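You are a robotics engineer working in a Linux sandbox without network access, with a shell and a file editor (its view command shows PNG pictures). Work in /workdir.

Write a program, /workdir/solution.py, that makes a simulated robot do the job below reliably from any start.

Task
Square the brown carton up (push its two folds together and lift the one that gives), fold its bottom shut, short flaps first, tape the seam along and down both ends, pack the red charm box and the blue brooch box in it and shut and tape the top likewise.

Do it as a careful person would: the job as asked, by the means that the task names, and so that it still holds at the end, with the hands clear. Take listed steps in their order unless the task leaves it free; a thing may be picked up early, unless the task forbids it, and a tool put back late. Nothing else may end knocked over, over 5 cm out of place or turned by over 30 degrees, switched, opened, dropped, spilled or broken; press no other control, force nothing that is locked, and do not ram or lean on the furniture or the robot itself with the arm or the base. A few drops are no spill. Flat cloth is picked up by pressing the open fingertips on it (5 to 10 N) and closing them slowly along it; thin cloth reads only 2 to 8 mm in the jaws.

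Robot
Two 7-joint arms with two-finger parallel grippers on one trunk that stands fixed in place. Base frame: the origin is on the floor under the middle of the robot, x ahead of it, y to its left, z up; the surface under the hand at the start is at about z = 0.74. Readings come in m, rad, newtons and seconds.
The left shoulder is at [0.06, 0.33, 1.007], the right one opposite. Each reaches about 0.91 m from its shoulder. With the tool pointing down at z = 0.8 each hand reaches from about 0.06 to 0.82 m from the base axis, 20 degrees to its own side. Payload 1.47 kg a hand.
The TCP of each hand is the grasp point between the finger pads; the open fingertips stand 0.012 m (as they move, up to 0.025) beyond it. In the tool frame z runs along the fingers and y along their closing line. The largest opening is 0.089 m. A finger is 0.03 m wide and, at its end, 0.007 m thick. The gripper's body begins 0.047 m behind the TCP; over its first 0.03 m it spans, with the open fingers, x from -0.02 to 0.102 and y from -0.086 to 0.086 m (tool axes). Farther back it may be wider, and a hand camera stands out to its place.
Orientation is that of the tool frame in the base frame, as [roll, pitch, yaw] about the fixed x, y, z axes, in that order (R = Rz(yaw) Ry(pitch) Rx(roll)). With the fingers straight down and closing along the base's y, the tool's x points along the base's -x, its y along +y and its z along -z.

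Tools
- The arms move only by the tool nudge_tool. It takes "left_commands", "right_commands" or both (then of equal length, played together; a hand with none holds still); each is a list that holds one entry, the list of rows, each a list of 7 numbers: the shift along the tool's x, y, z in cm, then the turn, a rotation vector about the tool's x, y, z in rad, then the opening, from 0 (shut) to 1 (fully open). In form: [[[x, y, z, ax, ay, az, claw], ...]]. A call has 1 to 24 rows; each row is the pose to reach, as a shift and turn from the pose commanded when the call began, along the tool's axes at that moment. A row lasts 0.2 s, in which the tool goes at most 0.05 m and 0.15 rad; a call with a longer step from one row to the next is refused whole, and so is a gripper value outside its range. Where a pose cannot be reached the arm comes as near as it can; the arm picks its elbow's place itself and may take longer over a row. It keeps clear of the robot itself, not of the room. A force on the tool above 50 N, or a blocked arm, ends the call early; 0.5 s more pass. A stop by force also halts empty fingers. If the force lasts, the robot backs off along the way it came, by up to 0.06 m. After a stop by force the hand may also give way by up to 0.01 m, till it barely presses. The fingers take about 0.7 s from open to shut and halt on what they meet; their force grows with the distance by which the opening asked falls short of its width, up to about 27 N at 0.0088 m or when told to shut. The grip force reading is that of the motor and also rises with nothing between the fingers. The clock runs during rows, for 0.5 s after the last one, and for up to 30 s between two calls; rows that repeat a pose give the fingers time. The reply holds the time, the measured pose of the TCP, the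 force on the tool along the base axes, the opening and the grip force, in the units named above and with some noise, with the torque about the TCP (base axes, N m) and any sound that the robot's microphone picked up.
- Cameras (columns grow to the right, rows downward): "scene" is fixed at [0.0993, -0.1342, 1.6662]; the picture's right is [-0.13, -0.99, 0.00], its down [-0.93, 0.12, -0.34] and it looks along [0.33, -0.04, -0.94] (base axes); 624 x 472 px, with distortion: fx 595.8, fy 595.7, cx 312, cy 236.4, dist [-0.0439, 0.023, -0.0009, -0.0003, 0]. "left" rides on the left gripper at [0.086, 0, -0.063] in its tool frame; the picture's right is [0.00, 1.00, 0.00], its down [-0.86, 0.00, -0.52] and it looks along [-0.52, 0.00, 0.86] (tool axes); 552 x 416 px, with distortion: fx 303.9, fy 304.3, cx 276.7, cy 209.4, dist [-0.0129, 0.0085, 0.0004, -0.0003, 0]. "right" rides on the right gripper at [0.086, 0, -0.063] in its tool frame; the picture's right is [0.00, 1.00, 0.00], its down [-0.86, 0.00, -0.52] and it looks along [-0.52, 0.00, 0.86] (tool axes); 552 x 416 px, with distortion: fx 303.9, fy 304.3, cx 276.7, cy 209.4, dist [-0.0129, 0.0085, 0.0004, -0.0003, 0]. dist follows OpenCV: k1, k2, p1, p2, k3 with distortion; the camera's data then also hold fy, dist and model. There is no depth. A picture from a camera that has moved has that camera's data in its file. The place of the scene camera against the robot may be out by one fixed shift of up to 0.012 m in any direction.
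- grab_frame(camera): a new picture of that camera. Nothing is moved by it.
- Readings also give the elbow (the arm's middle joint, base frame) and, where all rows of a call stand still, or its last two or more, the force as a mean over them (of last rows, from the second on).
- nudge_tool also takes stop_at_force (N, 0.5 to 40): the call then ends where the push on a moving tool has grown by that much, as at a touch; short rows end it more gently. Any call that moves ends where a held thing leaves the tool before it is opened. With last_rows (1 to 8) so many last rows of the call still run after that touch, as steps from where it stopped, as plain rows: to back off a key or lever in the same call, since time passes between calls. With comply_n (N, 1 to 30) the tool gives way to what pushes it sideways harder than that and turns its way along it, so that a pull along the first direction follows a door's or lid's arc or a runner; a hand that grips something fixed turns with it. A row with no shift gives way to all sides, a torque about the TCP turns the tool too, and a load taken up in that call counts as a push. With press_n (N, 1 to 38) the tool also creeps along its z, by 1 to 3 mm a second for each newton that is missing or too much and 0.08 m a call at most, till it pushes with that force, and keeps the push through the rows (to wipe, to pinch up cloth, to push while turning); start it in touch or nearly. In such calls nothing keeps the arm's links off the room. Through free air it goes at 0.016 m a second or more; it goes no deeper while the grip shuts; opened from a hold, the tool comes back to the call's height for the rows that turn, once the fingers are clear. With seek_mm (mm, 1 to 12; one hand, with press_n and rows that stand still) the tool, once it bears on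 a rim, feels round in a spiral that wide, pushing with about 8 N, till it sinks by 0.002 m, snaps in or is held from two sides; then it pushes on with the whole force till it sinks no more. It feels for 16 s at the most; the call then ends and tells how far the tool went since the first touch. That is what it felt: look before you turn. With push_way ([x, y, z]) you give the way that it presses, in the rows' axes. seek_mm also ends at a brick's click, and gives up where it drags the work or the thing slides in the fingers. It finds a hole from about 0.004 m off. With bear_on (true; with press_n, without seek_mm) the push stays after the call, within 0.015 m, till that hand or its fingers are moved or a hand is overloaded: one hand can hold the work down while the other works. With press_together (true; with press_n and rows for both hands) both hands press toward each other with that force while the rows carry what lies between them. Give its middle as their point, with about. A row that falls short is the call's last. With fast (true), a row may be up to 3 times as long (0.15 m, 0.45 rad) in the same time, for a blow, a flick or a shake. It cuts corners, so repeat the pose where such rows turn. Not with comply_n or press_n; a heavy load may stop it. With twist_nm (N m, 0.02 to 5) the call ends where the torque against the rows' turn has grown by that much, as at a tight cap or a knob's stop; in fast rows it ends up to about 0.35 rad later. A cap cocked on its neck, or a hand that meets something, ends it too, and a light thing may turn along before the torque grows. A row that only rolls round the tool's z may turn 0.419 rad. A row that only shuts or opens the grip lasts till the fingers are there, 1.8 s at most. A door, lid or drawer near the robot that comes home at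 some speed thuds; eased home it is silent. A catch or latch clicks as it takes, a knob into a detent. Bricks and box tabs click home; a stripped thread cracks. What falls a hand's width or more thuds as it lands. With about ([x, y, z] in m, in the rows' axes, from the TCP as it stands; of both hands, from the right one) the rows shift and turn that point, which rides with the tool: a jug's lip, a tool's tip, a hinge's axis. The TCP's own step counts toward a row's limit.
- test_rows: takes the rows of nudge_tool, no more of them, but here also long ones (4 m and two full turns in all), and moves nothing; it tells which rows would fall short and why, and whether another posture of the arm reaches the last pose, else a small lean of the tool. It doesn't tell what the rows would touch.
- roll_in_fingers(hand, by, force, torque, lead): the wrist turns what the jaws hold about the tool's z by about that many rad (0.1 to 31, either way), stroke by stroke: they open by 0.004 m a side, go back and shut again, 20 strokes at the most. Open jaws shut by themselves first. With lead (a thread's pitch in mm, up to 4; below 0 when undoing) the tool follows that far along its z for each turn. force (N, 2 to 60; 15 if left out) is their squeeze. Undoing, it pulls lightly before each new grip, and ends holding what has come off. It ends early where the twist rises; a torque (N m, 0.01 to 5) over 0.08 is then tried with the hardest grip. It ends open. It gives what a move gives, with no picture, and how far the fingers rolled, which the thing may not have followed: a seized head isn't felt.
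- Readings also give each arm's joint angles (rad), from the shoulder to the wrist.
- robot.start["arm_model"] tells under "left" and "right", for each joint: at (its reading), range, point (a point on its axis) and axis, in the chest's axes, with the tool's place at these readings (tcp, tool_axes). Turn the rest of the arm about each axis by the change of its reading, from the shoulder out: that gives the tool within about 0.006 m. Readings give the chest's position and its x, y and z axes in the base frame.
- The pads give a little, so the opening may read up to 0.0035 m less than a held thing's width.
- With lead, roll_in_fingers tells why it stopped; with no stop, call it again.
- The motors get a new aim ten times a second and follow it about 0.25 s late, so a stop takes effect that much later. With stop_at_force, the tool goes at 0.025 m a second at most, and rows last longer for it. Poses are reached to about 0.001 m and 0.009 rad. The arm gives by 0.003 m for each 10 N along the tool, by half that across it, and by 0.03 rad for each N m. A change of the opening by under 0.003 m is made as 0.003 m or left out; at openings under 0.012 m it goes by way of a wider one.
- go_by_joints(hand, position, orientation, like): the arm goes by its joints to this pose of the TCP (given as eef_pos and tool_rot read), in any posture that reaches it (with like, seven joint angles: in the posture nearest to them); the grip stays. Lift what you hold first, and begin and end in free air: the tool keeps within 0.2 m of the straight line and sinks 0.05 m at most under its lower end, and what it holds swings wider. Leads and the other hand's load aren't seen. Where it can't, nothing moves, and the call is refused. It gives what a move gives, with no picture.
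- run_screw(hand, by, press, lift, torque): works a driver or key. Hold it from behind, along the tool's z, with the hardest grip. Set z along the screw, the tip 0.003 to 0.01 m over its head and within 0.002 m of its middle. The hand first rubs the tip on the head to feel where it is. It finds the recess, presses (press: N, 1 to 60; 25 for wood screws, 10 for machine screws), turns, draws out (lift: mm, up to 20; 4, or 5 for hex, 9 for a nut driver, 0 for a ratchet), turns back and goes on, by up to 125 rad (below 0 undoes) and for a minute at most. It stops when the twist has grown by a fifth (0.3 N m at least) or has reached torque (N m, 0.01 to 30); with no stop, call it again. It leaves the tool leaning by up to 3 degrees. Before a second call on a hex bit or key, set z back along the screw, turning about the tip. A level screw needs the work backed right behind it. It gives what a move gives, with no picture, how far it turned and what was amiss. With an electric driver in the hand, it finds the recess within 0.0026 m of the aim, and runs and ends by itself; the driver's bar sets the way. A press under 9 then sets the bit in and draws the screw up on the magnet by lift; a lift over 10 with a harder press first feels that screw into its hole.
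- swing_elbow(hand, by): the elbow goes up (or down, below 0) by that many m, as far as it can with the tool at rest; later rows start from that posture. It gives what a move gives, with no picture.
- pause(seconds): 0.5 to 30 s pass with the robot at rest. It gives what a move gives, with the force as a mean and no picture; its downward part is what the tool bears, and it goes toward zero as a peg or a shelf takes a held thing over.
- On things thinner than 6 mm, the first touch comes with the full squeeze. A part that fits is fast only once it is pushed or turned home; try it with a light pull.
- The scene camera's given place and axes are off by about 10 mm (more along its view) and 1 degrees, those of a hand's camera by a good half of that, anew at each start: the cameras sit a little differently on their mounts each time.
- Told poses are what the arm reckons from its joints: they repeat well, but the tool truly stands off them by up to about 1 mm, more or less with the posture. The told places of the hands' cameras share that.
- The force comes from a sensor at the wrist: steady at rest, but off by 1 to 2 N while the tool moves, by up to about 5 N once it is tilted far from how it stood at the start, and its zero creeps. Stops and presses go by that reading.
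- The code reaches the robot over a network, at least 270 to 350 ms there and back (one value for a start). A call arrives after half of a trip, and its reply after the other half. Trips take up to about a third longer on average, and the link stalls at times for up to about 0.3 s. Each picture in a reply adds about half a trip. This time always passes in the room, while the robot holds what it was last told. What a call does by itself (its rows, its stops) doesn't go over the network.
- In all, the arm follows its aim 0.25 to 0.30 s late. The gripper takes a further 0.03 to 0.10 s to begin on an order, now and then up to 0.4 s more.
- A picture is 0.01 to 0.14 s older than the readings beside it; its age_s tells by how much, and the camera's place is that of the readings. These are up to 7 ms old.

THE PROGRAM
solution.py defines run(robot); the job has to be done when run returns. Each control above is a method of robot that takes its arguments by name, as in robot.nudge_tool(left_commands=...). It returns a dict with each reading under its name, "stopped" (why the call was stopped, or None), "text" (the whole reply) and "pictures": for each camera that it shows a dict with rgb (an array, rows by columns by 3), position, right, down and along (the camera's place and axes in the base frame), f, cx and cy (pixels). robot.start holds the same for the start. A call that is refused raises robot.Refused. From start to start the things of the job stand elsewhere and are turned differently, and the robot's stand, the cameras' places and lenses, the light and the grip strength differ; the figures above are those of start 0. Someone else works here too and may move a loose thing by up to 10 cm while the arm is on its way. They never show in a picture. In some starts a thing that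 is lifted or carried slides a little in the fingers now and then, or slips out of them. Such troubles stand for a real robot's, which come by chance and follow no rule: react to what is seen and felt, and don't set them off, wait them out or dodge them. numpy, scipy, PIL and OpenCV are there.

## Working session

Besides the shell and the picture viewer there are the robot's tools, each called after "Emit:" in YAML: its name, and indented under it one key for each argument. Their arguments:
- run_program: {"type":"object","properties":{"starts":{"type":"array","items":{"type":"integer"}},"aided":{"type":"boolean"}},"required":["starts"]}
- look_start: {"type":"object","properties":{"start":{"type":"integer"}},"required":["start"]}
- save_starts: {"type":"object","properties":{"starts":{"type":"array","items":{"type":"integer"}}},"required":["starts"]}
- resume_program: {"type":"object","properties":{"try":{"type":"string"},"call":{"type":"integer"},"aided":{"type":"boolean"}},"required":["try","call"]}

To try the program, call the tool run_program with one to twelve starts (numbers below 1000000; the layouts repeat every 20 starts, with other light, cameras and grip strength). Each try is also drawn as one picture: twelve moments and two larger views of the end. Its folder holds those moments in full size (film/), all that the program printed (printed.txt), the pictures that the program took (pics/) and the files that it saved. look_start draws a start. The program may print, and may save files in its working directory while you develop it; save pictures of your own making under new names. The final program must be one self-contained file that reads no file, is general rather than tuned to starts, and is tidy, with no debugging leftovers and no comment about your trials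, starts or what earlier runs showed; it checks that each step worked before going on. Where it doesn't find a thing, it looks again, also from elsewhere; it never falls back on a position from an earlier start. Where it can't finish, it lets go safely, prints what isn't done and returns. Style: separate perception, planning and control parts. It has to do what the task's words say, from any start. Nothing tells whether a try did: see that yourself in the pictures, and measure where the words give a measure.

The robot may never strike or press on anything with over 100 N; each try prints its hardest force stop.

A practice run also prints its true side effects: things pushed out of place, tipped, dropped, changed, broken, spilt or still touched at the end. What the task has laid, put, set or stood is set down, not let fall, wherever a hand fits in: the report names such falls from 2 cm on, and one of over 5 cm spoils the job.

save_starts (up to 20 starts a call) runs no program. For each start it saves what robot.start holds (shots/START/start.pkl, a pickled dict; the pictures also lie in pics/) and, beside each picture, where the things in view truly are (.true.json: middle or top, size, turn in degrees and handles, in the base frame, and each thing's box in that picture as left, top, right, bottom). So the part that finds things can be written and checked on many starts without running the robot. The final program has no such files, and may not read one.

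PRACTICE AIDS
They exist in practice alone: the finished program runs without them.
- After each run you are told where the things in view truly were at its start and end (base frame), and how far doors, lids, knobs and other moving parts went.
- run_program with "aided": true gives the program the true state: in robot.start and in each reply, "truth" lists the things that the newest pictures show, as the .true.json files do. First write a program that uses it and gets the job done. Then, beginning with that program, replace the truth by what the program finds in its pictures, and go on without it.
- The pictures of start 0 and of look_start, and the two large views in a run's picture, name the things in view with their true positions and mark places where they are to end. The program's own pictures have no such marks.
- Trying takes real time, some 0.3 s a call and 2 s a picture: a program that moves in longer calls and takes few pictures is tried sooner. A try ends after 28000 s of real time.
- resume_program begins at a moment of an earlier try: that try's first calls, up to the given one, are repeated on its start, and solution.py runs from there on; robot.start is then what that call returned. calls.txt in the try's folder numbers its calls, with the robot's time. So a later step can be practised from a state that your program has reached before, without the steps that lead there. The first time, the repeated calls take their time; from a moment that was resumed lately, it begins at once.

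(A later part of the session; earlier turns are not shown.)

Emit:
run_program:
  starts: [232,233,234,235,236,237,238,239,240,241,242,243]

```text
start 232: the program ran to its end; ended at 1153 s after 661 calls; force stops 0; side effects: none; picture: runs/108_start232/film.png
truly, at the start (base frame, m): brown carton middle [0.522, -0.129, 0.742], turned -114.0 degrees; red charm box middle [0.547, 0.11, 0.755], turned 18.0 degrees; brown carton inside top [0.481, -0.111, 0.818], turned -114.0 degrees; blue brooch box middle [0.37, 0.041, 0.757], turned 8.0 degrees; brown carton back top flap middle [0.544, -0.302, 0.751], turned to 0.0 degrees (shut 90.0, open 0.0); brown carton back wall middle [0.462, -0.266, 0.751], turned to 178.0 degrees (shut 90.0, open 0.0); red tape gun middle [0.454, -0.466, 0.769], turned -1.0 degrees; carton leaflet middle [0.76, -0.229, 0.873], turned -97.0 degrees; brown carton back bottom flap middle [0.381, -0.231, 0.751], turned to 0.0 degrees (shut 90.0, open 0.0); brown carton front top flap middle [0.604, -0.165, 0.742], turned to 0.0 degrees (shut 90.0, open 0.0); brown carton left bottom flap middle [0.456, -0.068, 0.748], turned to 0.0 degrees (shut 90.0, open 0.0); brown carton left top flap middle [0.612, -0.136, 0.748], turned to 0.0 degrees (shut 90.0, open 0.0); brown carton left wall middle [0.534, -0.102, 0.748], turned to 2.0 degrees (shut 90.0, open 0.0); brown carton front bottom flap middle [0.441, -0.094, 0.742], turned to 0.0 degrees (shut 90.0, open 0.0)
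truly, at the end (base frame, m): brown carton middle [0.47, -0.099, 0.792], turned 26.0 degrees; red tape gun middle [0.452, -0.468, 0.769], turned 3.0 degrees; brown carton front top flap middle [0.487, -0.133, 0.843], turned to 90.3 degrees (shut 90.0, open 0.0)
truly, parts that move: brown carton back top flap turns from 90 (shut) to 0 (open) degrees: 0 at the start, 0 to 90.3 on the way, 90.3 at the end; brown carton back wall turns from 90 (shut) to 0 (open) degrees: 178 at the start, 45 to 178 on the way, 92.6 at the end; brown carton back bottom flap turns from 90 (shut) to 0 (open) degrees: 0 at the start, -2.2 to 90.3 on the way, 90 at the end; brown carton front top flap turns from 90 (shut) to 0 (open) degrees: 0 at the start, -2.4 to 90.7 on the way, 90.3 at the end; brown carton left bottom flap turns from 90 (shut) to 0 (open) degrees: 0 at the start, 0 to 130.8 on the way, 89.8 at the end; brown carton left top flap turns from 90 (shut) to 0 (open) degrees: 0 at the start, 0 to 128.3 on the way, 90 at the end; brown carton left wall turns from 90 (shut) to 0 (open) degrees: 2 at the start, 2 to 135 on the way, 87.4 at the end; brown carton front bottom flap turns from 90 (shut) to 0 (open) degrees: 0 at the start, -0.1 to 90.7 on the way, 90.1 at the end

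start 233: the program ran to its end; ended at 1141 s after 640 calls; force stops 0; side effects: none; picture: runs/108_start233/film.png
truly, at the start (base frame, m): brown carton middle [0.456, -0.121, 0.742], turned -80.0 degrees; red charm box middle [0.556, 0.121, 0.755], turned 121.0 degrees; brown carton inside top [0.412, -0.129, 0.818], turned -80.0 degrees; blue brooch box middle [0.359, 0.096, 0.757], turned 169.0 degrees; brown carton back wall middle [0.482, -0.269, 0.751], turned to 178.0 degrees (shut 90.0, open 0.0); brown carton right wall middle [0.488, -0.299, 0.744], turned to 2.0 degrees (shut 90.0, open 0.0); brown carton back top flap middle [0.57, -0.253, 0.751], turned to 0.0 degrees (shut 90.0, open 0.0); brown carton right top flap middle [0.571, -0.283, 0.744], turned to -0.0 degrees (shut 90.0, open 0.0); red tape gun middle [0.468, -0.461, 0.769], turned 3.0 degrees; brown carton back bottom flap middle [0.395, -0.285, 0.751], turned to 0.0 degrees (shut 90.0, open 0.0); brown carton right bottom flap middle [0.404, -0.314, 0.744], turned to -0.0 degrees (shut 90.0, open 0.0); brown carton front top flap middle [0.543, -0.106, 0.742], turned to 0.0 degrees (shut 90.0, open 0.0); brown carton left wall middle [0.45, -0.092, 0.748], turned to 2.0 degrees (shut 90.0, open 0.0); brown carton left top flap middle [0.534, -0.077, 0.748], turned to 0.0 degrees (shut 90.0, open 0.0); brown carton front bottom flap middle [0.368, -0.137, 0.742], turned to 0.0 degrees (shut 90.0, open 0.0); carton leaflet middle [0.752, -0.096, 0.873], turned -88.0 degrees
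truly, at the end (base frame, m): brown carton middle [0.4, -0.148, 0.792], turned 27.0 degrees; brown carton left top flap middle [0.376, -0.245, 0.839], turned to 90.0 degrees (shut 90.0, open 0.0); brown carton back top flap middle [0.458, -0.248, 0.843], turned to 90.3 degrees (shut 90.0, open 0.0); red tape gun middle [0.467, -0.466, 0.769], turned 6.0 degrees
truly, parts that move: brown carton back wall turns from 90 (shut) to 0 (open) degrees: 178 at the start, 45 to 178 on the way, 92.6 at the end; brown carton right wall turns from 90 (shut) to 0 (open) degrees: 2 at the start, 2 to 135 on the way, 87.4 at the end; brown carton back top flap turns from 90 (shut) to 0 (open) degrees: 0 at the start, -3.2 to 90.3 on the way, 90.3 at the end; brown carton right top flap turns from 90 (shut) to 0 (open) degrees: -0 at the start, -0.1 to 127.2 on the way, 90 at the end; brown carton back bottom flap turns from 90 (shut) to 0 (open) degrees: 0 at the start, -2.2 to 90.3 on the way, 90 at the end; brown carton right bottom flap turns from 90 (shut) to 0 (open) degrees: -0 at the start, -0 to 128.6 on the way, 89.7 at the end; brown carton front top flap turns from 90 (shut) to 0 (open) degrees: 0 at the start, -0.9 to 90.7 on the way, 90.3 at the end; brown carton left wall turns from 90 (shut) to 0 (open) degrees: 2 at the start, 2 to 135 on the way, 87.4 at the end

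start 234: the program ran to its end; ended at 1166 s after 634 calls; force stops 0; side effects: none; picture: runs/108_start234/film.png
truly, at the start (base frame, m): brown carton middle [0.512, -0.006, 0.742], turned -107.0 degrees; red charm box middle [0.601, 0.223, 0.755], turned -121.0 degrees; brown carton inside top [0.469, 0.007, 0.818], turned -107.0 degrees; blue brooch box middle [0.453, 0.224, 0.757], turned 80.0 degrees; brown carton back wall middle [0.468, -0.15, 0.751], turned to 178.0 degrees (shut 90.0, open 0.0); brown carton back bottom flap middle [0.383, -0.124, 0.751], turned to 0.0 degrees (shut 90.0, open 0.0); brown carton right wall middle [0.46, -0.179, 0.744], turned to 2.0 degrees (shut 90.0, open 0.0); brown carton right bottom flap middle [0.378, -0.154, 0.744], turned to -0.0 degrees (shut 90.0, open 0.0); brown carton back top flap middle [0.553, -0.176, 0.751], turned to 0.0 degrees (shut 90.0, open 0.0); brown carton right top flap middle [0.541, -0.203, 0.744], turned to -0.0 degrees (shut 90.0, open 0.0); brown carton left bottom flap middle [0.44, 0.047, 0.748], turned to 0.0 degrees (shut 90.0, open 0.0); brown carton front bottom flap middle [0.427, 0.019, 0.742], turned to 0.0 degrees (shut 90.0, open 0.0); brown carton left wall middle [0.521, 0.022, 0.748], turned to 2.0 degrees (shut 90.0, open 0.0); red tape gun middle [0.529, -0.354, 0.769], turned 7.0 degrees; brown carton front top flap middle [0.597, -0.032, 0.742], turned to 0.0 degrees (shut 90.0, open 0.0); brown carton left top flap middle [0.602, -0.002, 0.748], turned to 0.0 degrees (shut 90.0, open 0.0)
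truly, at the end (base frame, m): brown carton middle [0.545, 0.145, 0.792], turned -10.0 degrees; brown carton left top flap middle [0.467, 0.083, 0.839], turned to 90.0 degrees (shut 90.0, open 0.0); brown carton front top flap middle [0.538, 0.107, 0.843], turned to 90.3 degrees (shut 90.0, open 0.0); brown carton left wall middle [0.43, 0.088, 0.792], turned to 87.4 degrees (shut 90.0, open 0.0); brown carton back top flap middle [0.531, 0.03, 0.843], turned to 90.3 degrees (shut 90.0, open 0.0)
truly, parts that move: brown carton back wall turns from 90 (shut) to 0 (open) degrees: 178 at the start, 45 to 178 on the way, 92.6 at the end; brown carton back bottom flap turns from 90 (shut) to 0 (open) degrees: 0 at the start, -0.3 to 90.7 on the way, 90.2 at the end; brown carton right wall turns from 90 (shut) to 0 (open) degrees: 2 at the start, 2 to 135 on the way, 87.4 at the end; brown carton right bottom flap turns from 90 (shut) to 0 (open) degrees: -0 at the start, -0 to 128.4 on the way, 89.7 at the end; brown carton back top flap turns from 90 (shut) to 0 (open) degrees: 0 at the start, -0.5 to 90.7 on the way, 90.3 at the end; brown carton right top flap turns from 90 (shut) to 0 (open) degrees: -0 at the start, -0 to 127.1 on the way, 90 at the end; brown carton left bottom flap turns from 90 (shut) to 0 (open) degrees: 0 at the start, 0 to 128.4 on the way, 89.9 at the end; brown carton front bottom flap turns from 90 (shut) to 0 (open) degrees: 0 at the start, -2.4 to 90.3 on the way, 90.2 at the end

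start 235: the program ran to its end; ended at 1229 s after 658 calls; force stops 0; side effects: none; picture: runs/108_start235/film.png
truly, at the start (base frame, m): brown carton middle [0.447, -0.182, 0.742], turned -95.0 degrees; red charm box middle [0.649, 0.037, 0.755], turned -127.0 degrees; brown carton inside top [0.403, -0.179, 0.818], turned -95.0 degrees; blue brooch box middle [0.405, 0.05, 0.757], turned 0.0 degrees; brown carton back wall middle [0.435, -0.332, 0.751], turned to 178.0 degrees (shut 90.0, open 0.0); brown carton back bottom flap middle [0.346, -0.324, 0.751], turned to 0.0 degrees (shut 90.0, open 0.0); brown carton back top flap middle [0.523, -0.339, 0.751], turned to 0.0 degrees (shut 90.0, open 0.0); brown carton front bottom flap middle [0.359, -0.175, 0.742], turned to 0.0 degrees (shut 90.0, open 0.0); brown carton left wall middle [0.45, -0.152, 0.748], turned to 2.0 degrees (shut 90.0, open 0.0); brown carton left bottom flap middle [0.365, -0.145, 0.748], turned to 0.0 degrees (shut 90.0, open 0.0); brown carton front top flap middle [0.536, -0.19, 0.742], turned to 0.0 degrees (shut 90.0, open 0.0); brown carton left top flap middle [0.535, -0.16, 0.748], turned to 0.0 degrees (shut 90.0, open 0.0); red tape gun middle [0.463, -0.548, 0.769], turned 4.0 degrees; carton leaflet middle [0.757, -0.269, 0.873], turned -91.0 degrees
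truly, at the end (base frame, m): brown carton middle [0.411, -0.201, 0.792], turned 22.0 degrees; red tape gun middle [0.459, -0.55, 0.769], turned 8.0 degrees; brown carton left top flap middle [0.377, -0.297, 0.839], turned to 90.0 degrees (shut 90.0, open 0.0); brown carton back top flap middle [0.456, -0.307, 0.843], turned to 90.3 degrees (shut 90.0, open 0.0)
truly, parts that move: brown carton back wall turns from 90 (shut) to 0 (open) degrees: 178 at the start, 45 to 178 on the way, 91 at the end; brown carton back bottom flap turns from 90 (shut) to 0 (open) degrees: 0 at the start, -2.8 to 90.3 on the way, 90 at the end; brown carton back top flap turns from 90 (shut) to 0 (open) degrees: 0 at the start, -2.3 to 90.3 on the way, 90.3 at the end; brown carton front bottom flap turns from 90 (shut) to 0 (open) degrees: 0 at the start, -0.2 to 90.7 on the way, 90.1 at the end; brown carton left wall turns from 90 (shut) to 0 (open) degrees: 2 at the start, 2 to 135 on the way, 89 at the end; brown carton left bottom flap turns from 90 (shut) to 0 (open) degrees: 0 at the start, 0 to 128.2 on the way, 89.8 at the end; brown carton front top flap turns from 90 (shut) to 0 (open) degrees: 0 at the start, -0.7 to 90.3 on the way, 90.3 at the end; brown carton left top flap turns from 90 (shut) to 0 (open) degrees: 0 at the start, 0 to 128.7 on the way, 90 at the end
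Could not pack the red box yet: stopped in row 7 (left hand): the held thing left the tool; the commanded pose is now the measured one

start 236: the program ran to its end; ended at 1151 s after 634 calls; force stops 0; side effects: none; picture: runs/108_start236/film.png
truly, at the start (base frame, m): red charm box middle [0.568, 0.12, 0.755], turned -103.0 degrees; brown carton inside top [0.438, -0.136, 0.818], turned -79.0 degrees; blue brooch box middle [0.411, 0.075, 0.757], turned -149.0 degrees; brown carton back top flap middle [0.598, -0.257, 0.751], turned to 0.0 degrees (shut 90.0, open 0.0); brown carton back wall middle [0.511, -0.274, 0.751], turned to 178.0 degrees (shut 90.0, open 0.0); brown carton back bottom flap middle [0.424, -0.292, 0.751], turned to 0.0 degrees (shut 90.0, open 0.0); brown carton front top flap middle [0.568, -0.11, 0.742], turned to 0.0 degrees (shut 90.0, open 0.0); red tape gun middle [0.533, -0.453, 0.769], turned 5.0 degrees; brown carton left top flap middle [0.559, -0.081, 0.748], turned to 0.0 degrees (shut 90.0, open 0.0); brown carton left wall middle [0.475, -0.098, 0.748], turned to 2.0 degrees (shut 90.0, open 0.0); brown carton front bottom flap middle [0.394, -0.145, 0.742], turned to 0.0 degrees (shut 90.0, open 0.0); brown carton left bottom flap middle [0.392, -0.115, 0.748], turned to 0.0 degrees (shut 90.0, open 0.0); carton leaflet middle [0.827, -0.097, 0.873], turned -87.0 degrees
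truly, at the end (base frame, m): brown carton middle [0.54, -0.074, 0.792], turned 162.0 degrees; brown carton right top flap middle [0.496, 0.023, 0.839], turned to 90.0 degrees (shut 90.0, open 0.0); brown carton back top flap middle [0.57, 0.038, 0.843], turned to 90.3 degrees (shut 90.0, open 0.0); brown carton right wall middle [0.46, 0.034, 0.792], turned to 87.4 degrees (shut 90.0, open 0.0); brown carton front top flap middle [0.552, -0.038, 0.843], turned to 90.3 degrees (shut 90.0, open 0.0); brown carton back wall middle [0.582, 0.074, 0.792], turned to 92.6 degrees (shut 90.0, open 0.0)
truly, parts that move: brown carton back top flap turns from 90 (shut) to 0 (open) degrees: 0 at the start, -2.3 to 90.3 on the way, 90.3 at the end; brown carton back wall turns from 90 (shut) to 0 (open) degrees: 178 at the start, 45 to 178 on the way, 92.6 at the end; brown carton back bottom flap turns from 90 (shut) to 0 (open) degrees: 0 at the start, -2.3 to 90.3 on the way, 90.1 at the end; brown carton front top flap turns from 90 (shut) to 0 (open) degrees: 0 at the start, -1.8 to 90.6 on the way, 90.3 at the end; brown carton left top flap turns from 90 (shut) to 0 (open) degrees: 0 at the start, 0 to 128.6 on the way, 90 at the end; brown carton left wall turns from 90 (shut) to 0 (open) degrees: 2 at the start, 2 to 135 on the way, 87.4 at the end; brown carton front bottom flap turns from 90 (shut) to 0 (open) degrees: 0 at the start, -0.9 to 90.3 on the way, 90.1 at the end; brown carton left bottom flap turns from 90 (shut) to 0 (open) degrees: 0 at the start, 0 to 125.3 on the way, 89.7 at the end

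start 237: the program ran to its end; ended at 1259 s after 670 calls; force stops 0; side effects: none; picture: runs/108_start237/film.png
truly, at the start (base frame, m): brown carton middle [0.419, -0.039, 0.742], turned -88.0 degrees; red charm box middle [0.576, 0.195, 0.755], turned -24.0 degrees; brown carton inside top [0.374, -0.041, 0.818], turned -88.0 degrees; blue brooch box middle [0.42, 0.144, 0.757], turned 123.0 degrees; brown carton back wall middle [0.423, -0.189, 0.751], turned to 178.0 degrees (shut 90.0, open 0.0); brown carton back top flap middle [0.512, -0.187, 0.751], turned to 0.0 degrees (shut 90.0, open 0.0); brown carton back bottom flap middle [0.334, -0.192, 0.751], turned to 0.0 degrees (shut 90.0, open 0.0); brown carton front top flap middle [0.507, -0.037, 0.742], turned to 0.0 degrees (shut 90.0, open 0.0); brown carton left wall middle [0.418, -0.009, 0.748], turned to 2.0 degrees (shut 90.0, open 0.0); brown carton left top flap middle [0.503, -0.007, 0.748], turned to 0.0 degrees (shut 90.0, open 0.0); red tape gun middle [0.503, -0.403, 0.769], turned 0.0 degrees; brown carton front bottom flap middle [0.33, -0.042, 0.742], turned to 0.0 degrees (shut 90.0, open 0.0); brown carton left bottom flap middle [0.333, -0.012, 0.748], turned to 0.0 degrees (shut 90.0, open 0.0); carton leaflet middle [0.8, -0.066, 0.873], turned -93.0 degrees
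truly, at the end (base frame, m): brown carton middle [0.52, -0.012, 0.792], turned 170.0 degrees; brown carton right top flap middle [0.463, 0.077, 0.839], turned to 90.0 degrees (shut 90.0, open 0.0); brown carton back top flap middle [0.535, 0.102, 0.843], turned to 90.3 degrees (shut 90.0, open 0.0); brown carton front top flap middle [0.527, 0.025, 0.843], turned to 90.3 degrees (shut 90.0, open 0.0); brown carton right wall middle [0.426, 0.083, 0.792], turned to 87.9 degrees (shut 90.0, open 0.0); brown carton back wall middle [0.542, 0.14, 0.792], turned to 92.1 degrees (shut 90.0, open 0.0); brown carton left top flap middle [0.598, 0.05, 0.839], turned to 90.0 degrees (shut 90.0, open 0.0); red tape gun middle [0.502, -0.402, 0.769], turned 2.0 degrees
truly, parts that move: brown carton back wall turns from 90 (shut) to 0 (open) degrees: 178 at the start, 45 to 178 on the way, 92.1 at the end; brown carton back top flap turns from 90 (shut) to 0 (open) degrees: 0 at the start, -1.9 to 90.3 on the way, 90.3 at the end; brown carton back bottom flap turns from 90 (shut) to 0 (open) degrees: 0 at the start, -0.2 to 90.7 on the way, 90.1 at the end; brown carton front top flap turns from 90 (shut) to 0 (open) degrees: 0 at the start, -2.3 to 90.6 on the way, 90.3 at the end; brown carton left wall turns from 90 (shut) to 0 (open) degrees: 2 at the start, 2 to 135 on the way, 87.9 at the end; brown carton left top flap turns from 90 (shut) to 0 (open) degrees: 0 at the start, 0 to 128.5 on the way, 90 at the end; brown carton front bottom flap turns from 90 (shut) to 0 (open) degrees: 0 at the start, -2.4 to 90.3 on the way, 90.1 at the end; brown carton left bottom flap turns from 90 (shut) to 0 (open) degrees: 0 at the start, 0 to 135.2 on the way, 89.7 at the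 end
Could not pack the red box yet: the left arm did not get through: stopped (left hand): the held thing left the tool; the commanded pose is now the measured one

start 238: the program ran to its end; ended at 1235 s after 681 calls; force stops 0; side effects: none; picture: runs/108_start238/film.png
truly, at the start (base frame, m): brown carton middle [0.56, -0.093, 0.742], turned -97.0 degrees; red charm box middle [0.704, 0.07, 0.755], turned 66.0 degrees; brown carton inside top [0.516, -0.088, 0.818], turned -97.0 degrees; blue brooch box middle [0.557, 0.104, 0.757], turned -14.0 degrees; brown carton back wall middle [0.542, -0.242, 0.751], turned to 178.0 degrees (shut 90.0, open 0.0); brown carton back bottom flap middle [0.454, -0.231, 0.751], turned to 0.0 degrees (shut 90.0, open 0.0); brown carton back top flap middle [0.63, -0.252, 0.751], turned to 0.0 degrees (shut 90.0, open 0.0); red tape gun middle [0.55, -0.457, 0.769], turned -2.0 degrees; brown carton front bottom flap middle [0.472, -0.082, 0.742], turned to 0.0 degrees (shut 90.0, open 0.0); brown carton front top flap middle [0.648, -0.104, 0.742], turned to 0.0 degrees (shut 90.0, open 0.0); brown carton left wall middle [0.564, -0.063, 0.748], turned to 2.0 degrees (shut 90.0, open 0.0); brown carton left bottom flap middle [0.479, -0.053, 0.748], turned to 0.0 degrees (shut 90.0, open 0.0); brown carton left top flap middle [0.648, -0.073, 0.748], turned to 0.0 degrees (shut 90.0, open 0.0); carton leaflet middle [0.887, -0.208, 0.873], turned -97.0 degrees
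truly, at the end (base frame, m): brown carton middle [0.563, -0.163, 0.792], turned 154.0 degrees; brown carton right top flap middle [0.533, -0.061, 0.839], turned to 90.0 degrees (shut 90.0, open 0.0)
truly, parts that move: brown carton back wall turns from 90 (shut) to 0 (open) degrees: 178 at the start, 45 to 178 on the way, 92.6 at the end; brown carton back bottom flap turns from 90 (shut) to 0 (open) degrees: 0 at the start, -0.3 to 90.7 on the way, 90.1 at the end; brown carton back top flap turns from 90 (shut) to 0 (open) degrees: 0 at the start, -0.5 to 90.7 on the way, 90.3 at the end; brown carton front bottom flap turns from 90 (shut) to 0 (open) degrees: 0 at the start, -2.2 to 90.3 on the way, 90.1 at the end; brown carton front top flap turns from 90 (shut) to 0 (open) degrees: 0 at the start, -2.2 to 90.3 on the way, 90.3 at the end; brown carton left wall turns from 90 (shut) to 0 (open) degrees: 2 at the start, 2 to 135 on the way, 87.4 at the end; brown carton left bottom flap turns from 90 (shut) to 0 (open) degrees: 0 at the start, 0 to 128.2 on the way, 89.7 at the end; brown carton left top flap turns from 90 (shut) to 0 (open) degrees: 0 at the start, 0 to 128 on the way, 90 at the end
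Could not tape the bottom yet: the tape gun had slid in the fingers

start 239: the program ran to its end; ended at 1284 s after 696 calls; force stops 0; side effects: none; picture: runs/108_start239/film.png
truly, at the start (base frame, m): brown carton middle [0.44, -0.206, 0.742], turned -83.0 degrees; red charm box middle [0.503, 0.003, 0.755], turned 86.0 degrees; brown carton inside top [0.395, -0.211, 0.818], turned -83.0 degrees; blue brooch box middle [0.375, 0.026, 0.757], turned 56.0 degrees; brown carton back wall middle [0.458, -0.354, 0.751], turned to 178.0 degrees (shut 90.0, open 0.0); red tape gun middle [0.446, -0.53, 0.769], turned -1.0 degrees; brown carton back bottom flap middle [0.37, -0.365, 0.751], turned to 0.0 degrees (shut 90.0, open 0.0); brown carton back top flap middle [0.546, -0.343, 0.751], turned to 0.0 degrees (shut 90.0, open 0.0); brown carton left top flap middle [0.52, -0.165, 0.748], turned to 0.0 degrees (shut 90.0, open 0.0); brown carton left wall middle [0.436, -0.176, 0.748], turned to 2.0 degrees (shut 90.0, open 0.0); brown carton left bottom flap middle [0.352, -0.186, 0.748], turned to 0.0 degrees (shut 90.0, open 0.0); brown carton front top flap middle [0.528, -0.195, 0.742], turned to 0.0 degrees (shut 90.0, open 0.0); brown carton front bottom flap middle [0.351, -0.216, 0.742], turned to 0.0 degrees (shut 90.0, open 0.0); carton leaflet middle [0.767, -0.267, 0.873], turned -98.0 degrees
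truly, at the end (base frame, m): brown carton middle [0.464, -0.123, 0.792], turned 31.0 degrees; red tape gun middle [0.442, -0.53, 0.769], turned 1.0 degrees; brown carton front top flap middle [0.483, -0.156, 0.843], turned to 90.3 degrees (shut 90.0, open 0.0)
truly, parts that move: brown carton back wall turns from 90 (shut) to 0 (open) degrees: 178 at the start, 45 to 178 on the way, 90.6 at the end; brown carton back bottom flap turns from 90 (shut) to 0 (open) degrees: 0 at the start, -2.3 to 90.3 on the way, 90.1 at the end; brown carton back top flap turns from 90 (shut) to 0 (open) degrees: 0 at the start, 0 to 90.3 on the way, 90.3 at the end; brown carton left top flap turns from 90 (shut) to 0 (open) degrees: 0 at the start, 0 to 128 on the way, 90 at the end; brown carton left wall turns from 90 (shut) to 0 (open) degrees: 2 at the start, 2 to 135 on the way, 89.4 at the end; brown carton left bottom flap turns from 90 (shut) to 0 (open) degrees: 0 at the start, 0 to 129.9 on the way, 89.9 at the end; brown carton front top flap turns from 90 (shut) to 0 (open) degrees: 0 at the start, -2.3 to 91.1 on the way, 90.3 at the end; brown carton front bottom flap turns from 90 (shut) to 0 (open) degrees: 0 at the start, -0.2 to 90.7 on the way, 90.1 at the end

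start 240: the program ran to its end; ended at 1327 s after 742 calls; force stops 0; side effects: none; picture: runs/108_start240/film.png
truly, at the start (base frame, m): brown carton middle [0.413, -0.212, 0.742], turned -109.0 degrees; red charm box middle [0.511, 0.015, 0.755], turned 173.0 degrees; brown carton inside top [0.371, -0.198, 0.818], turned -109.0 degrees; blue brooch box middle [0.338, -0.003, 0.757], turned 3.0 degrees; red tape gun middle [0.385, -0.55, 0.769], turned 1.0 degrees; brown carton back top flap middle [0.449, -0.383, 0.751], turned to 0.0 degrees (shut 90.0, open 0.0); brown carton left wall middle [0.423, -0.184, 0.748], turned to 2.0 degrees (shut 90.0, open 0.0); brown carton left bottom flap middle [0.342, -0.156, 0.748], turned to 0.0 degrees (shut 90.0, open 0.0); brown carton back wall middle [0.365, -0.354, 0.751], turned to 178.0 degrees (shut 90.0, open 0.0); brown carton left top flap middle [0.503, -0.211, 0.748], turned to 0.0 degrees (shut 90.0, open 0.0); brown carton front bottom flap middle [0.329, -0.184, 0.742], turned to 0.0 degrees (shut 90.0, open 0.0); carton leaflet middle [0.668, -0.22, 0.873], turned -88.0 degrees; brown carton front top flap middle [0.497, -0.241, 0.742], turned to 0.0 degrees (shut 90.0, open 0.0); brown carton back bottom flap middle [0.281, -0.326, 0.751], turned to 0.0 degrees (shut 90.0, open 0.0)
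truly, at the end (base frame, m): brown carton middle [0.328, -0.086, 0.792], turned 45.0 degrees; brown carton front top flap middle [0.355, -0.113, 0.843], turned to 90.3 degrees (shut 90.0, open 0.0); brown carton right top flap middle [0.432, -0.091, 0.839], turned to 90.0 degrees (shut 90.0, open 0.0); brown carton back top flap middle [0.412, -0.166, 0.843], turned to 90.3 degrees (shut 90.0, open 0.0); red tape gun middle [0.384, -0.551, 0.769], turned 4.0 degrees; brown carton right wall middle [0.458, -0.063, 0.792], turned to 89.1 degrees (shut 90.0, open 0.0); brown carton left top flap middle [0.335, -0.188, 0.839], turned to 90.0 degrees (shut 90.0, open 0.0)
truly, parts that move: brown carton back top flap turns from 90 (shut) to 0 (open) degrees: 0 at the start, -0.3 to 90.3 on the way, 90.3 at the end; brown carton left wall turns from 90 (shut) to 0 (open) degrees: 2 at the start, 2 to 135 on the way, 89.1 at the end; brown carton left bottom flap turns from 90 (shut) to 0 (open) degrees: 0 at the start, 0 to 128.6 on the way, 89.9 at the end; brown carton back wall turns from 90 (shut) to 0 (open) degrees: 178 at the start, 45 to 178 on the way, 90.9 at the end; brown carton left top flap turns from 90 (shut) to 0 (open) degrees: 0 at the start, 0 to 127.8 on the way, 90 at the end; brown carton front bottom flap turns from 90 (shut) to 0 (open) degrees: 0 at the start, -0.2 to 90.7 on the way, 90.1 at the end; brown carton front top flap turns from 90 (shut) to 0 (open) degrees: 0 at the start, -2.2 to 91 on the way, 90.3 at the end; brown carton back bottom flap turns from 90 (shut) to 0 (open) degrees: 0 at the start, -2.3 to 90.3 on the way, 90 at the end
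Could not tape the top yet: the tape gun had slid in the fingers
Could not tape the top yet: something is in the way of what is set down

start 241: the program ran to its end; ended at 1132 s after 646 calls; force stops 0; side effects: none; picture: runs/108_start241/film.png
truly, at the start (base frame, m): brown carton middle [0.572, -0.11, 0.742], turned -91.0 degrees; red charm box middle [0.637, 0.117, 0.755], turned 106.0 degrees; brown carton inside top [0.528, -0.11, 0.818], turned -91.0 degrees; blue brooch box middle [0.495, 0.1, 0.757], turned -98.0 degrees; brown carton back bottom flap middle [0.48, -0.258, 0.751], turned to 0.0 degrees (shut 90.0, open 0.0); brown carton front bottom flap middle [0.483, -0.109, 0.742], turned to 0.0 degrees (shut 90.0, open 0.0); brown carton left bottom flap middle [0.488, -0.079, 0.748], turned to 0.0 degrees (shut 90.0, open 0.0); brown carton back wall middle [0.569, -0.26, 0.751], turned to 178.0 degrees (shut 90.0, open 0.0); brown carton left wall middle [0.573, -0.08, 0.748], turned to 2.0 degrees (shut 90.0, open 0.0); brown carton back top flap middle [0.658, -0.262, 0.751], turned to 0.0 degrees (shut 90.0, open 0.0); brown carton front top flap middle [0.661, -0.112, 0.742], turned to 0.0 degrees (shut 90.0, open 0.0); brown carton left top flap middle [0.658, -0.082, 0.748], turned to 0.0 degrees (shut 90.0, open 0.0)
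truly, at the end (base frame, m): brown carton middle [0.586, -0.127, 0.792], turned 161.0 degrees; brown carton right top flap middle [0.543, -0.029, 0.839], turned to 90.0 degrees (shut 90.0, open 0.0); brown carton back top flap middle [0.617, -0.016, 0.843], turned to 90.3 degrees (shut 90.0, open 0.0); brown carton right wall middle [0.507, -0.018, 0.792], turned to 87.4 degrees (shut 90.0, open 0.0); brown carton front top flap middle [0.598, -0.091, 0.843], turned to 90.3 degrees (shut 90.0, open 0.0)
truly, parts that move: brown carton back bottom flap turns from 90 (shut) to 0 (open) degrees: 0 at the start, -2.3 to 90.5 on the way, 90.1 at the end; brown carton front bottom flap turns from 90 (shut) to 0 (open) degrees: 0 at the start, -0.1 to 90.7 on the way, 90.1 at the end; brown carton left bottom flap turns from 90 (shut) to 0 (open) degrees: 0 at the start, 0 to 141 on the way, 89.7 at the end; brown carton back wall turns from 90 (shut) to 0 (open) degrees: 178 at the start, 45 to 178 on the way, 92.6 at the end; brown carton left wall turns from 90 (shut) to 0 (open) degrees: 2 at the start, 2 to 135 on the way, 87.4 at the end; brown carton back top flap turns from 90 (shut) to 0 (open) degrees: 0 at the start, 0 to 90.6 on the way, 90.3 at the end; brown carton front top flap turns from 90 (shut) to 0 (open) degrees: 0 at the start, -2.3 to 90.3 on the way, 90.3 at the end; brown carton left top flap turns from 90 (shut) to 0 (open) degrees: 0 at the start, 0 to 127 on the way, 90 at the end

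start 242: the program ran to its end; ended at 1208 s after 634 calls; force stops 0; side effects: none; picture: runs/108_start242/film.png
truly, at the start (base frame, m): brown carton middle [0.363, -0.117, 0.742], turned -71.0 degrees; red charm box middle [0.615, 0.036, 0.755], turned 85.0 degrees; brown carton inside top [0.321, -0.131, 0.818], turned -71.0 degrees; blue brooch box middle [0.484, 0.072, 0.757], turned -131.0 degrees; brown carton back wall middle [0.412, -0.259, 0.751], turned to 178.0 degrees (shut 90.0, open 0.0); brown carton back top flap middle [0.496, -0.23, 0.751], turned to 0.0 degrees (shut 90.0, open 0.0); brown carton back bottom flap middle [0.327, -0.287, 0.751], turned to 0.0 degrees (shut 90.0, open 0.0); red tape gun middle [0.389, -0.503, 0.769], turned -1.0 degrees; brown carton left top flap middle [0.434, -0.061, 0.748], turned to 0.0 degrees (shut 90.0, open 0.0); carton leaflet middle [0.713, -0.245, 0.873], turned -94.0 degrees; brown carton front top flap middle [0.447, -0.088, 0.742], turned to 0.0 degrees (shut 90.0, open 0.0); brown carton left wall middle [0.354, -0.088, 0.748], turned to 2.0 degrees (shut 90.0, open 0.0); brown carton front bottom flap middle [0.279, -0.145, 0.742], turned to 0.0 degrees (shut 90.0, open 0.0); brown carton left bottom flap middle [0.273, -0.116, 0.748], turned to 0.0 degrees (shut 90.0, open 0.0)
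truly, at the end (base frame, m): brown carton middle [0.358, -0.113, 0.792], turned 41.0 degrees; red tape gun middle [0.384, -0.502, 0.769], turned 0.0 degrees; brown carton front top flap middle [0.383, -0.141, 0.843], turned to 90.3 degrees (shut 90.0, open 0.0); brown carton right top flap middle [0.464, -0.124, 0.839], turned to 90.0 degrees (shut 90.0, open 0.0)
truly, parts that move: brown carton back wall turns from 90 (shut) to 0 (open) degrees: 178 at the start, 45 to 178 on the way, 92.6 at the end; brown carton back top flap turns from 90 (shut) to 0 (open) degrees: 0 at the start, -2.2 to 90.3 on the way, 90.3 at the end; brown carton back bottom flap turns from 90 (shut) to 0 (open) degrees: 0 at the start, -2.3 to 90.3 on the way, 90 at the end; brown carton left top flap turns from 90 (shut) to 0 (open) degrees: 0 at the start, 0 to 127.1 on the way, 90 at the end; brown carton front top flap turns from 90 (shut) to 0 (open) degrees: 0 at the start, -1.5 to 90.3 on the way, 90.3 at the end; brown carton left wall turns from 90 (shut) to 0 (open) degrees: 2 at the start, 2 to 135 on the way, 87.4 at the end; brown carton front bottom flap turns from 90 (shut) to 0 (open) degrees: 0 at the start, -0.5 to 90.7 on the way, 90.1 at the end; brown carton left bottom flap turns from 90 (shut) to 0 (open) degrees: 0 at the start, 0 to 127.9 on the way, 89.8 at the end

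start 243: the program ran to its end; ended at 1397 s after 766 calls; force stops 0; side effects: none; picture: runs/108_start243/film.png
truly, at the start (base frame, m): brown carton middle [0.545, -0.128, 0.742], turned -96.0 degrees; red charm box middle [0.623, 0.004, 0.755], turned -94.0 degrees; brown carton inside top [0.501, -0.124, 0.818], turned -96.0 degrees; blue brooch box middle [0.608, 0.129, 0.757], turned 67.0 degrees; brown carton back bottom flap middle [0.442, -0.269, 0.751], turned to 0.0 degrees (shut 90.0, open 0.0); brown carton front bottom flap middle [0.457, -0.119, 0.742], turned to 0.0 degrees (shut 90.0, open 0.0); brown carton left bottom flap middle [0.463, -0.09, 0.748], turned to 0.0 degrees (shut 90.0, open 0.0); brown carton back wall middle [0.53, -0.277, 0.751], turned to 178.0 degrees (shut 90.0, open 0.0); brown carton left wall middle [0.548, -0.098, 0.748], turned to 2.0 degrees (shut 90.0, open 0.0); brown carton back top flap middle [0.619, -0.286, 0.751], turned to 0.0 degrees (shut 90.0, open 0.0); brown carton left top flap middle [0.632, -0.106, 0.748], turned to 0.0 degrees (shut 90.0, open 0.0); brown carton front top flap middle [0.633, -0.137, 0.742], turned to 0.0 degrees (shut 90.0, open 0.0); red tape gun middle [0.543, -0.492, 0.769], turned -1.0 degrees
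truly, at the end (base frame, m): brown carton middle [0.584, -0.117, 0.792], turned 161.0 degrees; brown carton right top flap middle [0.541, -0.019, 0.839], turned to 90.0 degrees (shut 90.0, open 0.0); brown carton back top flap middle [0.615, -0.005, 0.843], turned to 90.3 degrees (shut 90.0, open 0.0); brown carton right wall middle [0.505, -0.008, 0.792], turned to 87.5 degrees (shut 90.0, open 0.0); brown carton front top flap middle [0.596, -0.08, 0.843], turned to 90.3 degrees (shut 90.0, open 0.0)
truly, parts that move: brown carton back bottom flap turns from 90 (shut) to 0 (open) degrees: 0 at the start, -2.3 to 90.3 on the way, 90.1 at the end; brown carton front bottom flap turns from 90 (shut) to 0 (open) degrees: 0 at the start, -0.1 to 90.7 on the way, 90.1 at the end; brown carton left bottom flap turns from 90 (shut) to 0 (open) degrees: 0 at the start, 0 to 128.7 on the way, 89.7 at the end; brown carton back wall turns from 90 (shut) to 0 (open) degrees: 178 at the start, 45 to 178 on the way, 92.5 at the end; brown carton left wall turns from 90 (shut) to 0 (open) degrees: 2 at the start, 2 to 135 on the way, 87.5 at the end; brown carton back top flap turns from 90 (shut) to 0 (open) degrees: 0 at the start, -2.3 to 90.3 on the way, 90.3 at the end; brown carton left top flap turns from 90 (shut) to 0 (open) degrees: 0 at the start, 0 to 126.6 on the way, 90 at the end; brown carton front top flap turns from 90 (shut) to 0 (open) degrees: 0 at the start, -1.8 to 90.3 on the way, 90.3 at the end
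Could not tape the top yet: the tape does not cover the seam and both ends
```

```bash
cd /workdir; cat dev/proof.py; python3 dev/proof.py 108 proof108; for d in runs/108_start*; do echo "== $d"; cat $d/printed.txt; done
```

```text
# proof.py RUNPREFIX [name]: per start bottom taped (scene + two hand views), packed, top taped (scene + two hand views)
import sys,glob,cv2,numpy as np
def blob(im):
    h=cv2.cvtColor(cv2.GaussianBlur(im,(0,0),2),cv2.COLOR_BGR2HSV); return h
def tape_at(im):
    h=blob(im); m=((h[...,0]>8)&(h[...,0]<24)&(h[...,1]>np.percentile(h[...,1],93))).astype(np.float32)
    yy,xx=np.mgrid[:m.shape[0],:m.shape[1]]; w=cv2.GaussianBlur(m,(0,0),45)*np.exp(-((xx/m.shape[1]-.48)**2+(yy/m.shape[0]-.5)**2)/.12); return np.unravel_index(w.argmax(),w.shape)
def crop(im,c,r):
    y,x=[int(np.clip(a,r,n-r)) for a,n in zip(c,im.shape)]; return cv2.resize(im[y-r:y+r,x-r:x+r],(128,128),interpolation=cv2.INTER_AREA)
rows=[]
for d in sorted(glob.glob('/workdir/runs/%s_*'%sys.argv[1])):
    F=sorted((int(f.split('/')[-1].split('_')[0]),f.split('_')[-1][:-4],f) for f in glob.glob(d+'/pics/*.png')); S=[f for f in F if f[1]=='scene']
    G=[i for i in range(2,len(S)) if S[i][0]-S[i-1][0]>45]; t=[]
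    def taped(i):
        im=cv2.imread(S[i][2]); H=[f for f in F if f[1]!='scene' and S[i][0]<f[0]<(S[i+1][0] if i+1<len(S) else 1e9)][-2:]
        return [crop(im,tape_at(im),125)]+[crop(x,tape_at(x),135) for x in (cv2.imread(f[2]) for f in H)]
    if G: t+=taped(G[0])
    if len(G)>1:
        im=cv2.imread(S[G[-1]-11][2]); t+=[crop(im,tape_at(im),135)]+taped(G[-1])
    t+=[np.zeros((128,128,3),np.uint8)]*(7-len(t)); r=np.hstack(t); cv2.putText(r,d.split('start')[1],(2,14),0,.5,(255,255,0),2); rows.append(np.pad(r,((0,3),(0,8),(0,0))))
rows+=[rows[0]*0]*(len(rows)%2); cv2.imwrite('/workdir/view/%s.png'%(sys.argv[2:]or['proof'])[0],np.vstack([np.hstack(rows[i:i+2]) for i in range(0,len(rows),2)]))
== runs/108_start232
== runs/108_start233
== runs/108_start234
== runs/108_start235
Could not pack the red box yet: stopped in row 7 (left hand): the held thing left the tool; the commanded pose is now the measured one
== runs/108_start236
== runs/108_start237
Could not pack the red box yet: the left arm did not get through: stopped (left hand): the held thing left the tool; the commanded pose is now the measured one
== runs/108_start238
Could not tape the bottom yet: the tape gun had slid in the fingers
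== runs/108_start239
== runs/108_start240
Could not tape the top yet: the tape gun had slid in the fingers
Could not tape the top yet: something is in the way of what is set down
== runs/108_start241
== runs/108_start242
== runs/108_start243
Could not tape the top yet: the tape does not cover the seam and both ends
```

View /workdir/view/proof108.png

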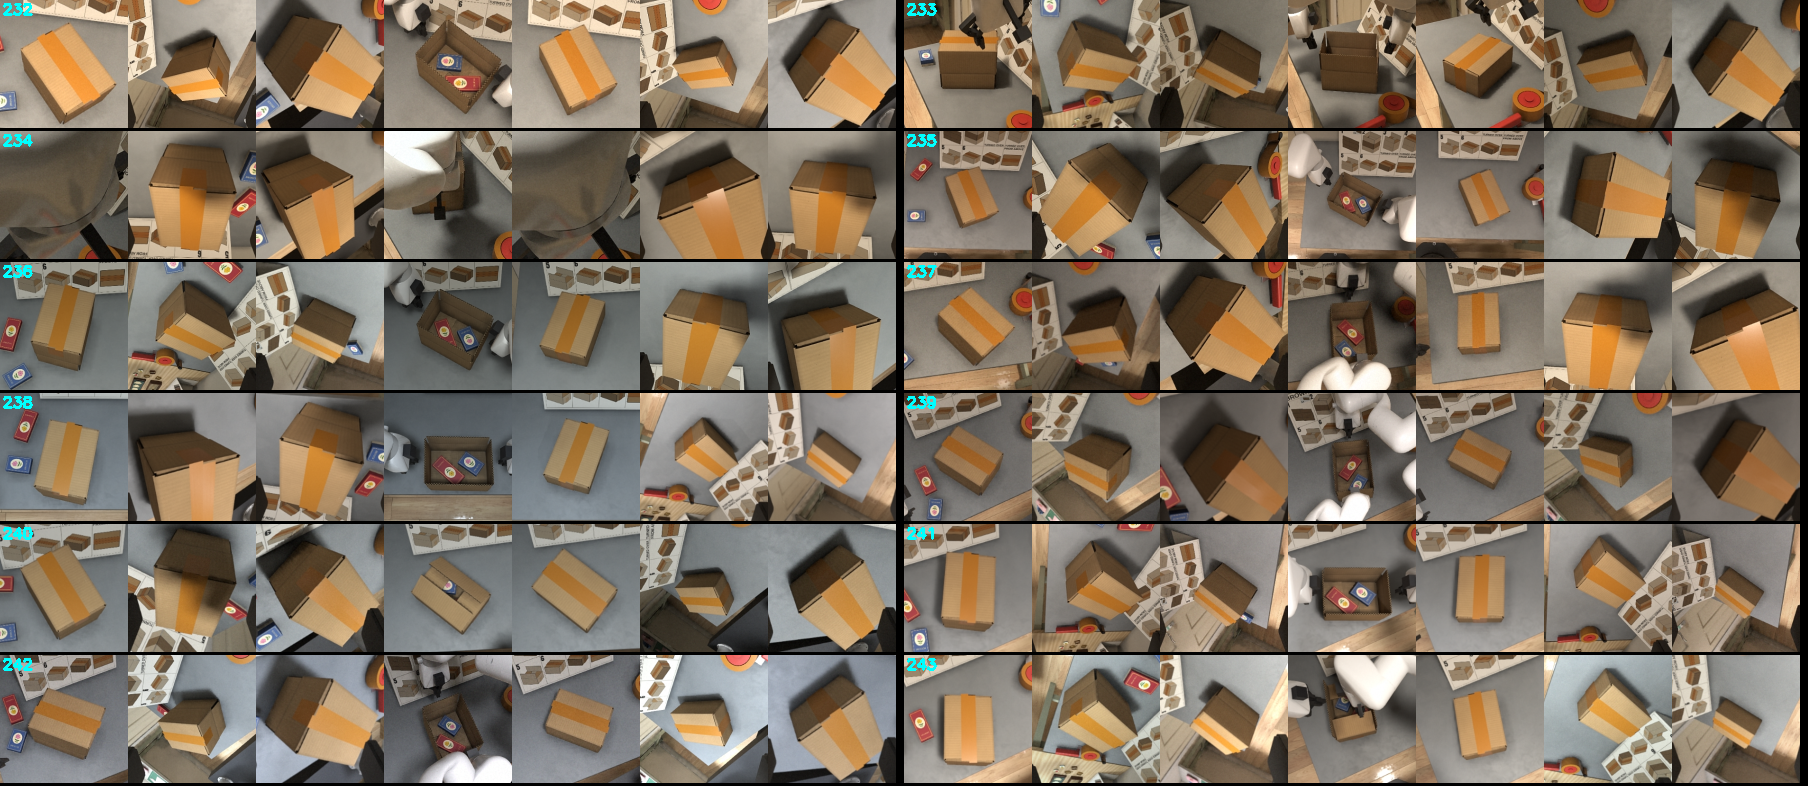

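View /workdir/runs/108_start243/film.png

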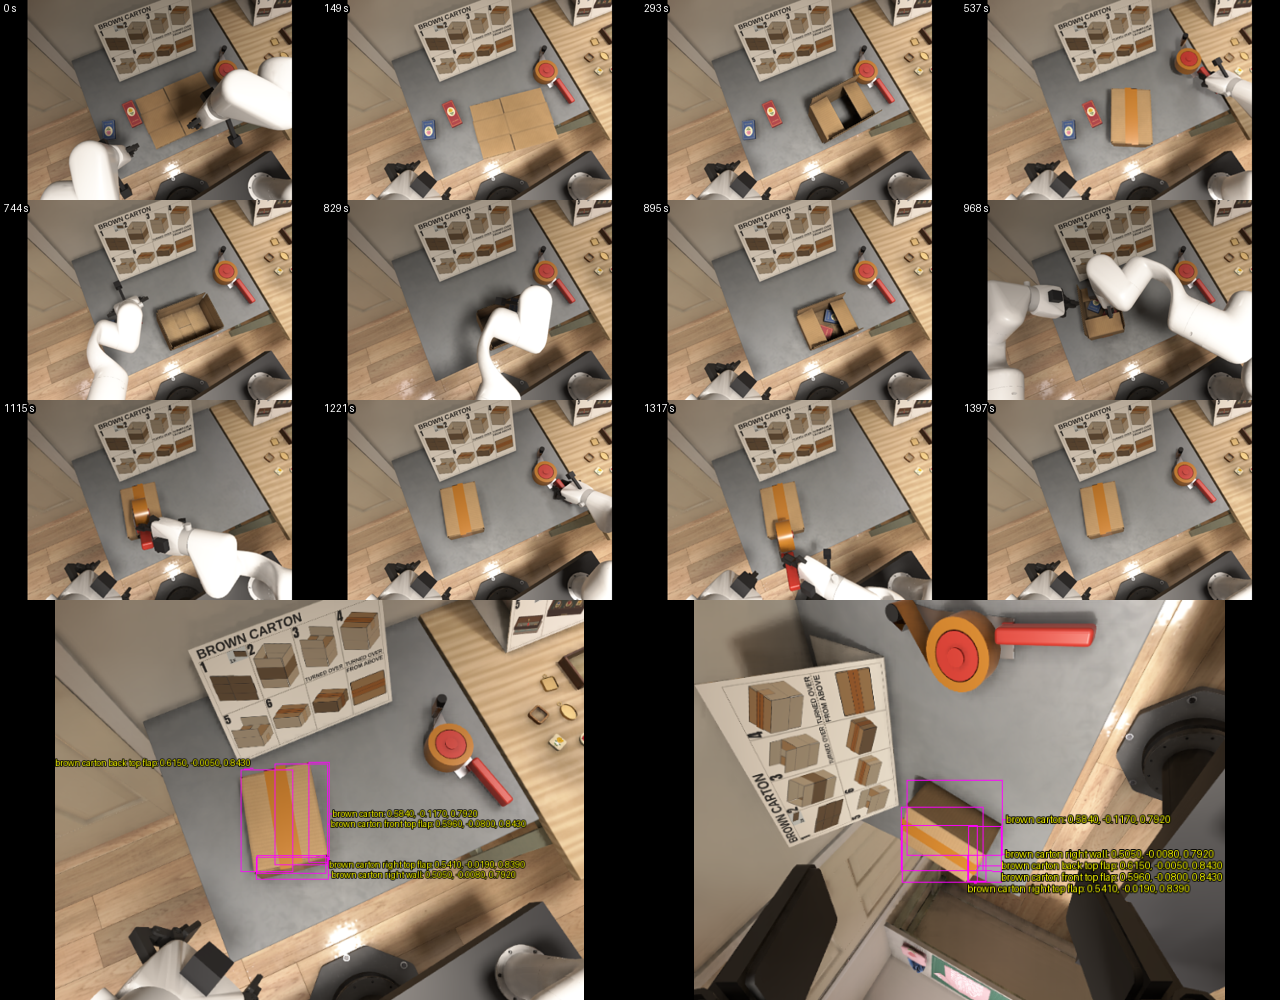

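```bash
cd /workdir && grep -n "does not cover" -B32 -A12 src/*.py | cut -d- -f3- | head -120; grep -n "def tape_" -A32 src/40_watching.py | head -120
```

```text
            raise Setback("the long flaps did not fold")

    def pick_up_gun(self, side):
        self.pick_up(Gun.name, partial(self.tactics.take_gun, side=side), GUN_GRASP, HANDLE_HIGH[1] - HANDLE_LOW[1],
                     gun_load(GUN_GRASP))

    def right_gun(self):
        """The left hand takes a gun that it can pass to the right one; any other is set right where it is."""
        gun = self.locate(Gun.name)
        home = self.homes.get(Gun.name, gun)
        if self.tactics.take_gun(gun, "left") and self.tactics.passing_place(home):
            self.pick_up_gun("left")
        else:
            self.set_right(Gun.name, partial(self.tactics.right_gun, home=home), self.worker.carry)

    def take_gun(self):
        for _ in range(ATTEMPTS):
            if "left" in self.held:
                self.put_down("left", self.tactics.passing_place(self.homes[Gun.name]))
            if "right" in self.held:
                return
            if self.tactics.take_gun(self.locate(Gun.name)):
                return self.pick_up_gun("right")
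            self.right_gun()
        raise Cramped("the hands have no room at the tape gun")

    def tape(self, end):
        if not self.is_taped(end):
            self.lay_tape(end)
            self.mover.retire("left")
            self.put_gun_back()
            if not self.is_taped(end):
src/80_job.py:304:                raise Setback("the tape does not cover the seam and both ends")
        self.expect(self.carton.sealed())
        self.rips.clear()

    def lay_tape(self, end):
        if self.carton.upper_end != end or not self.tactics.tape(self.carton):
            self.put_gun_back()
            self.fold_long(end)
            self.make_room(self.tactics.for_taping)
        self.take_gun()
        plans = self.tactics.tape(self.carton)
        if not plans:
            raise Setback("the seam is out of the gun's reach")
```

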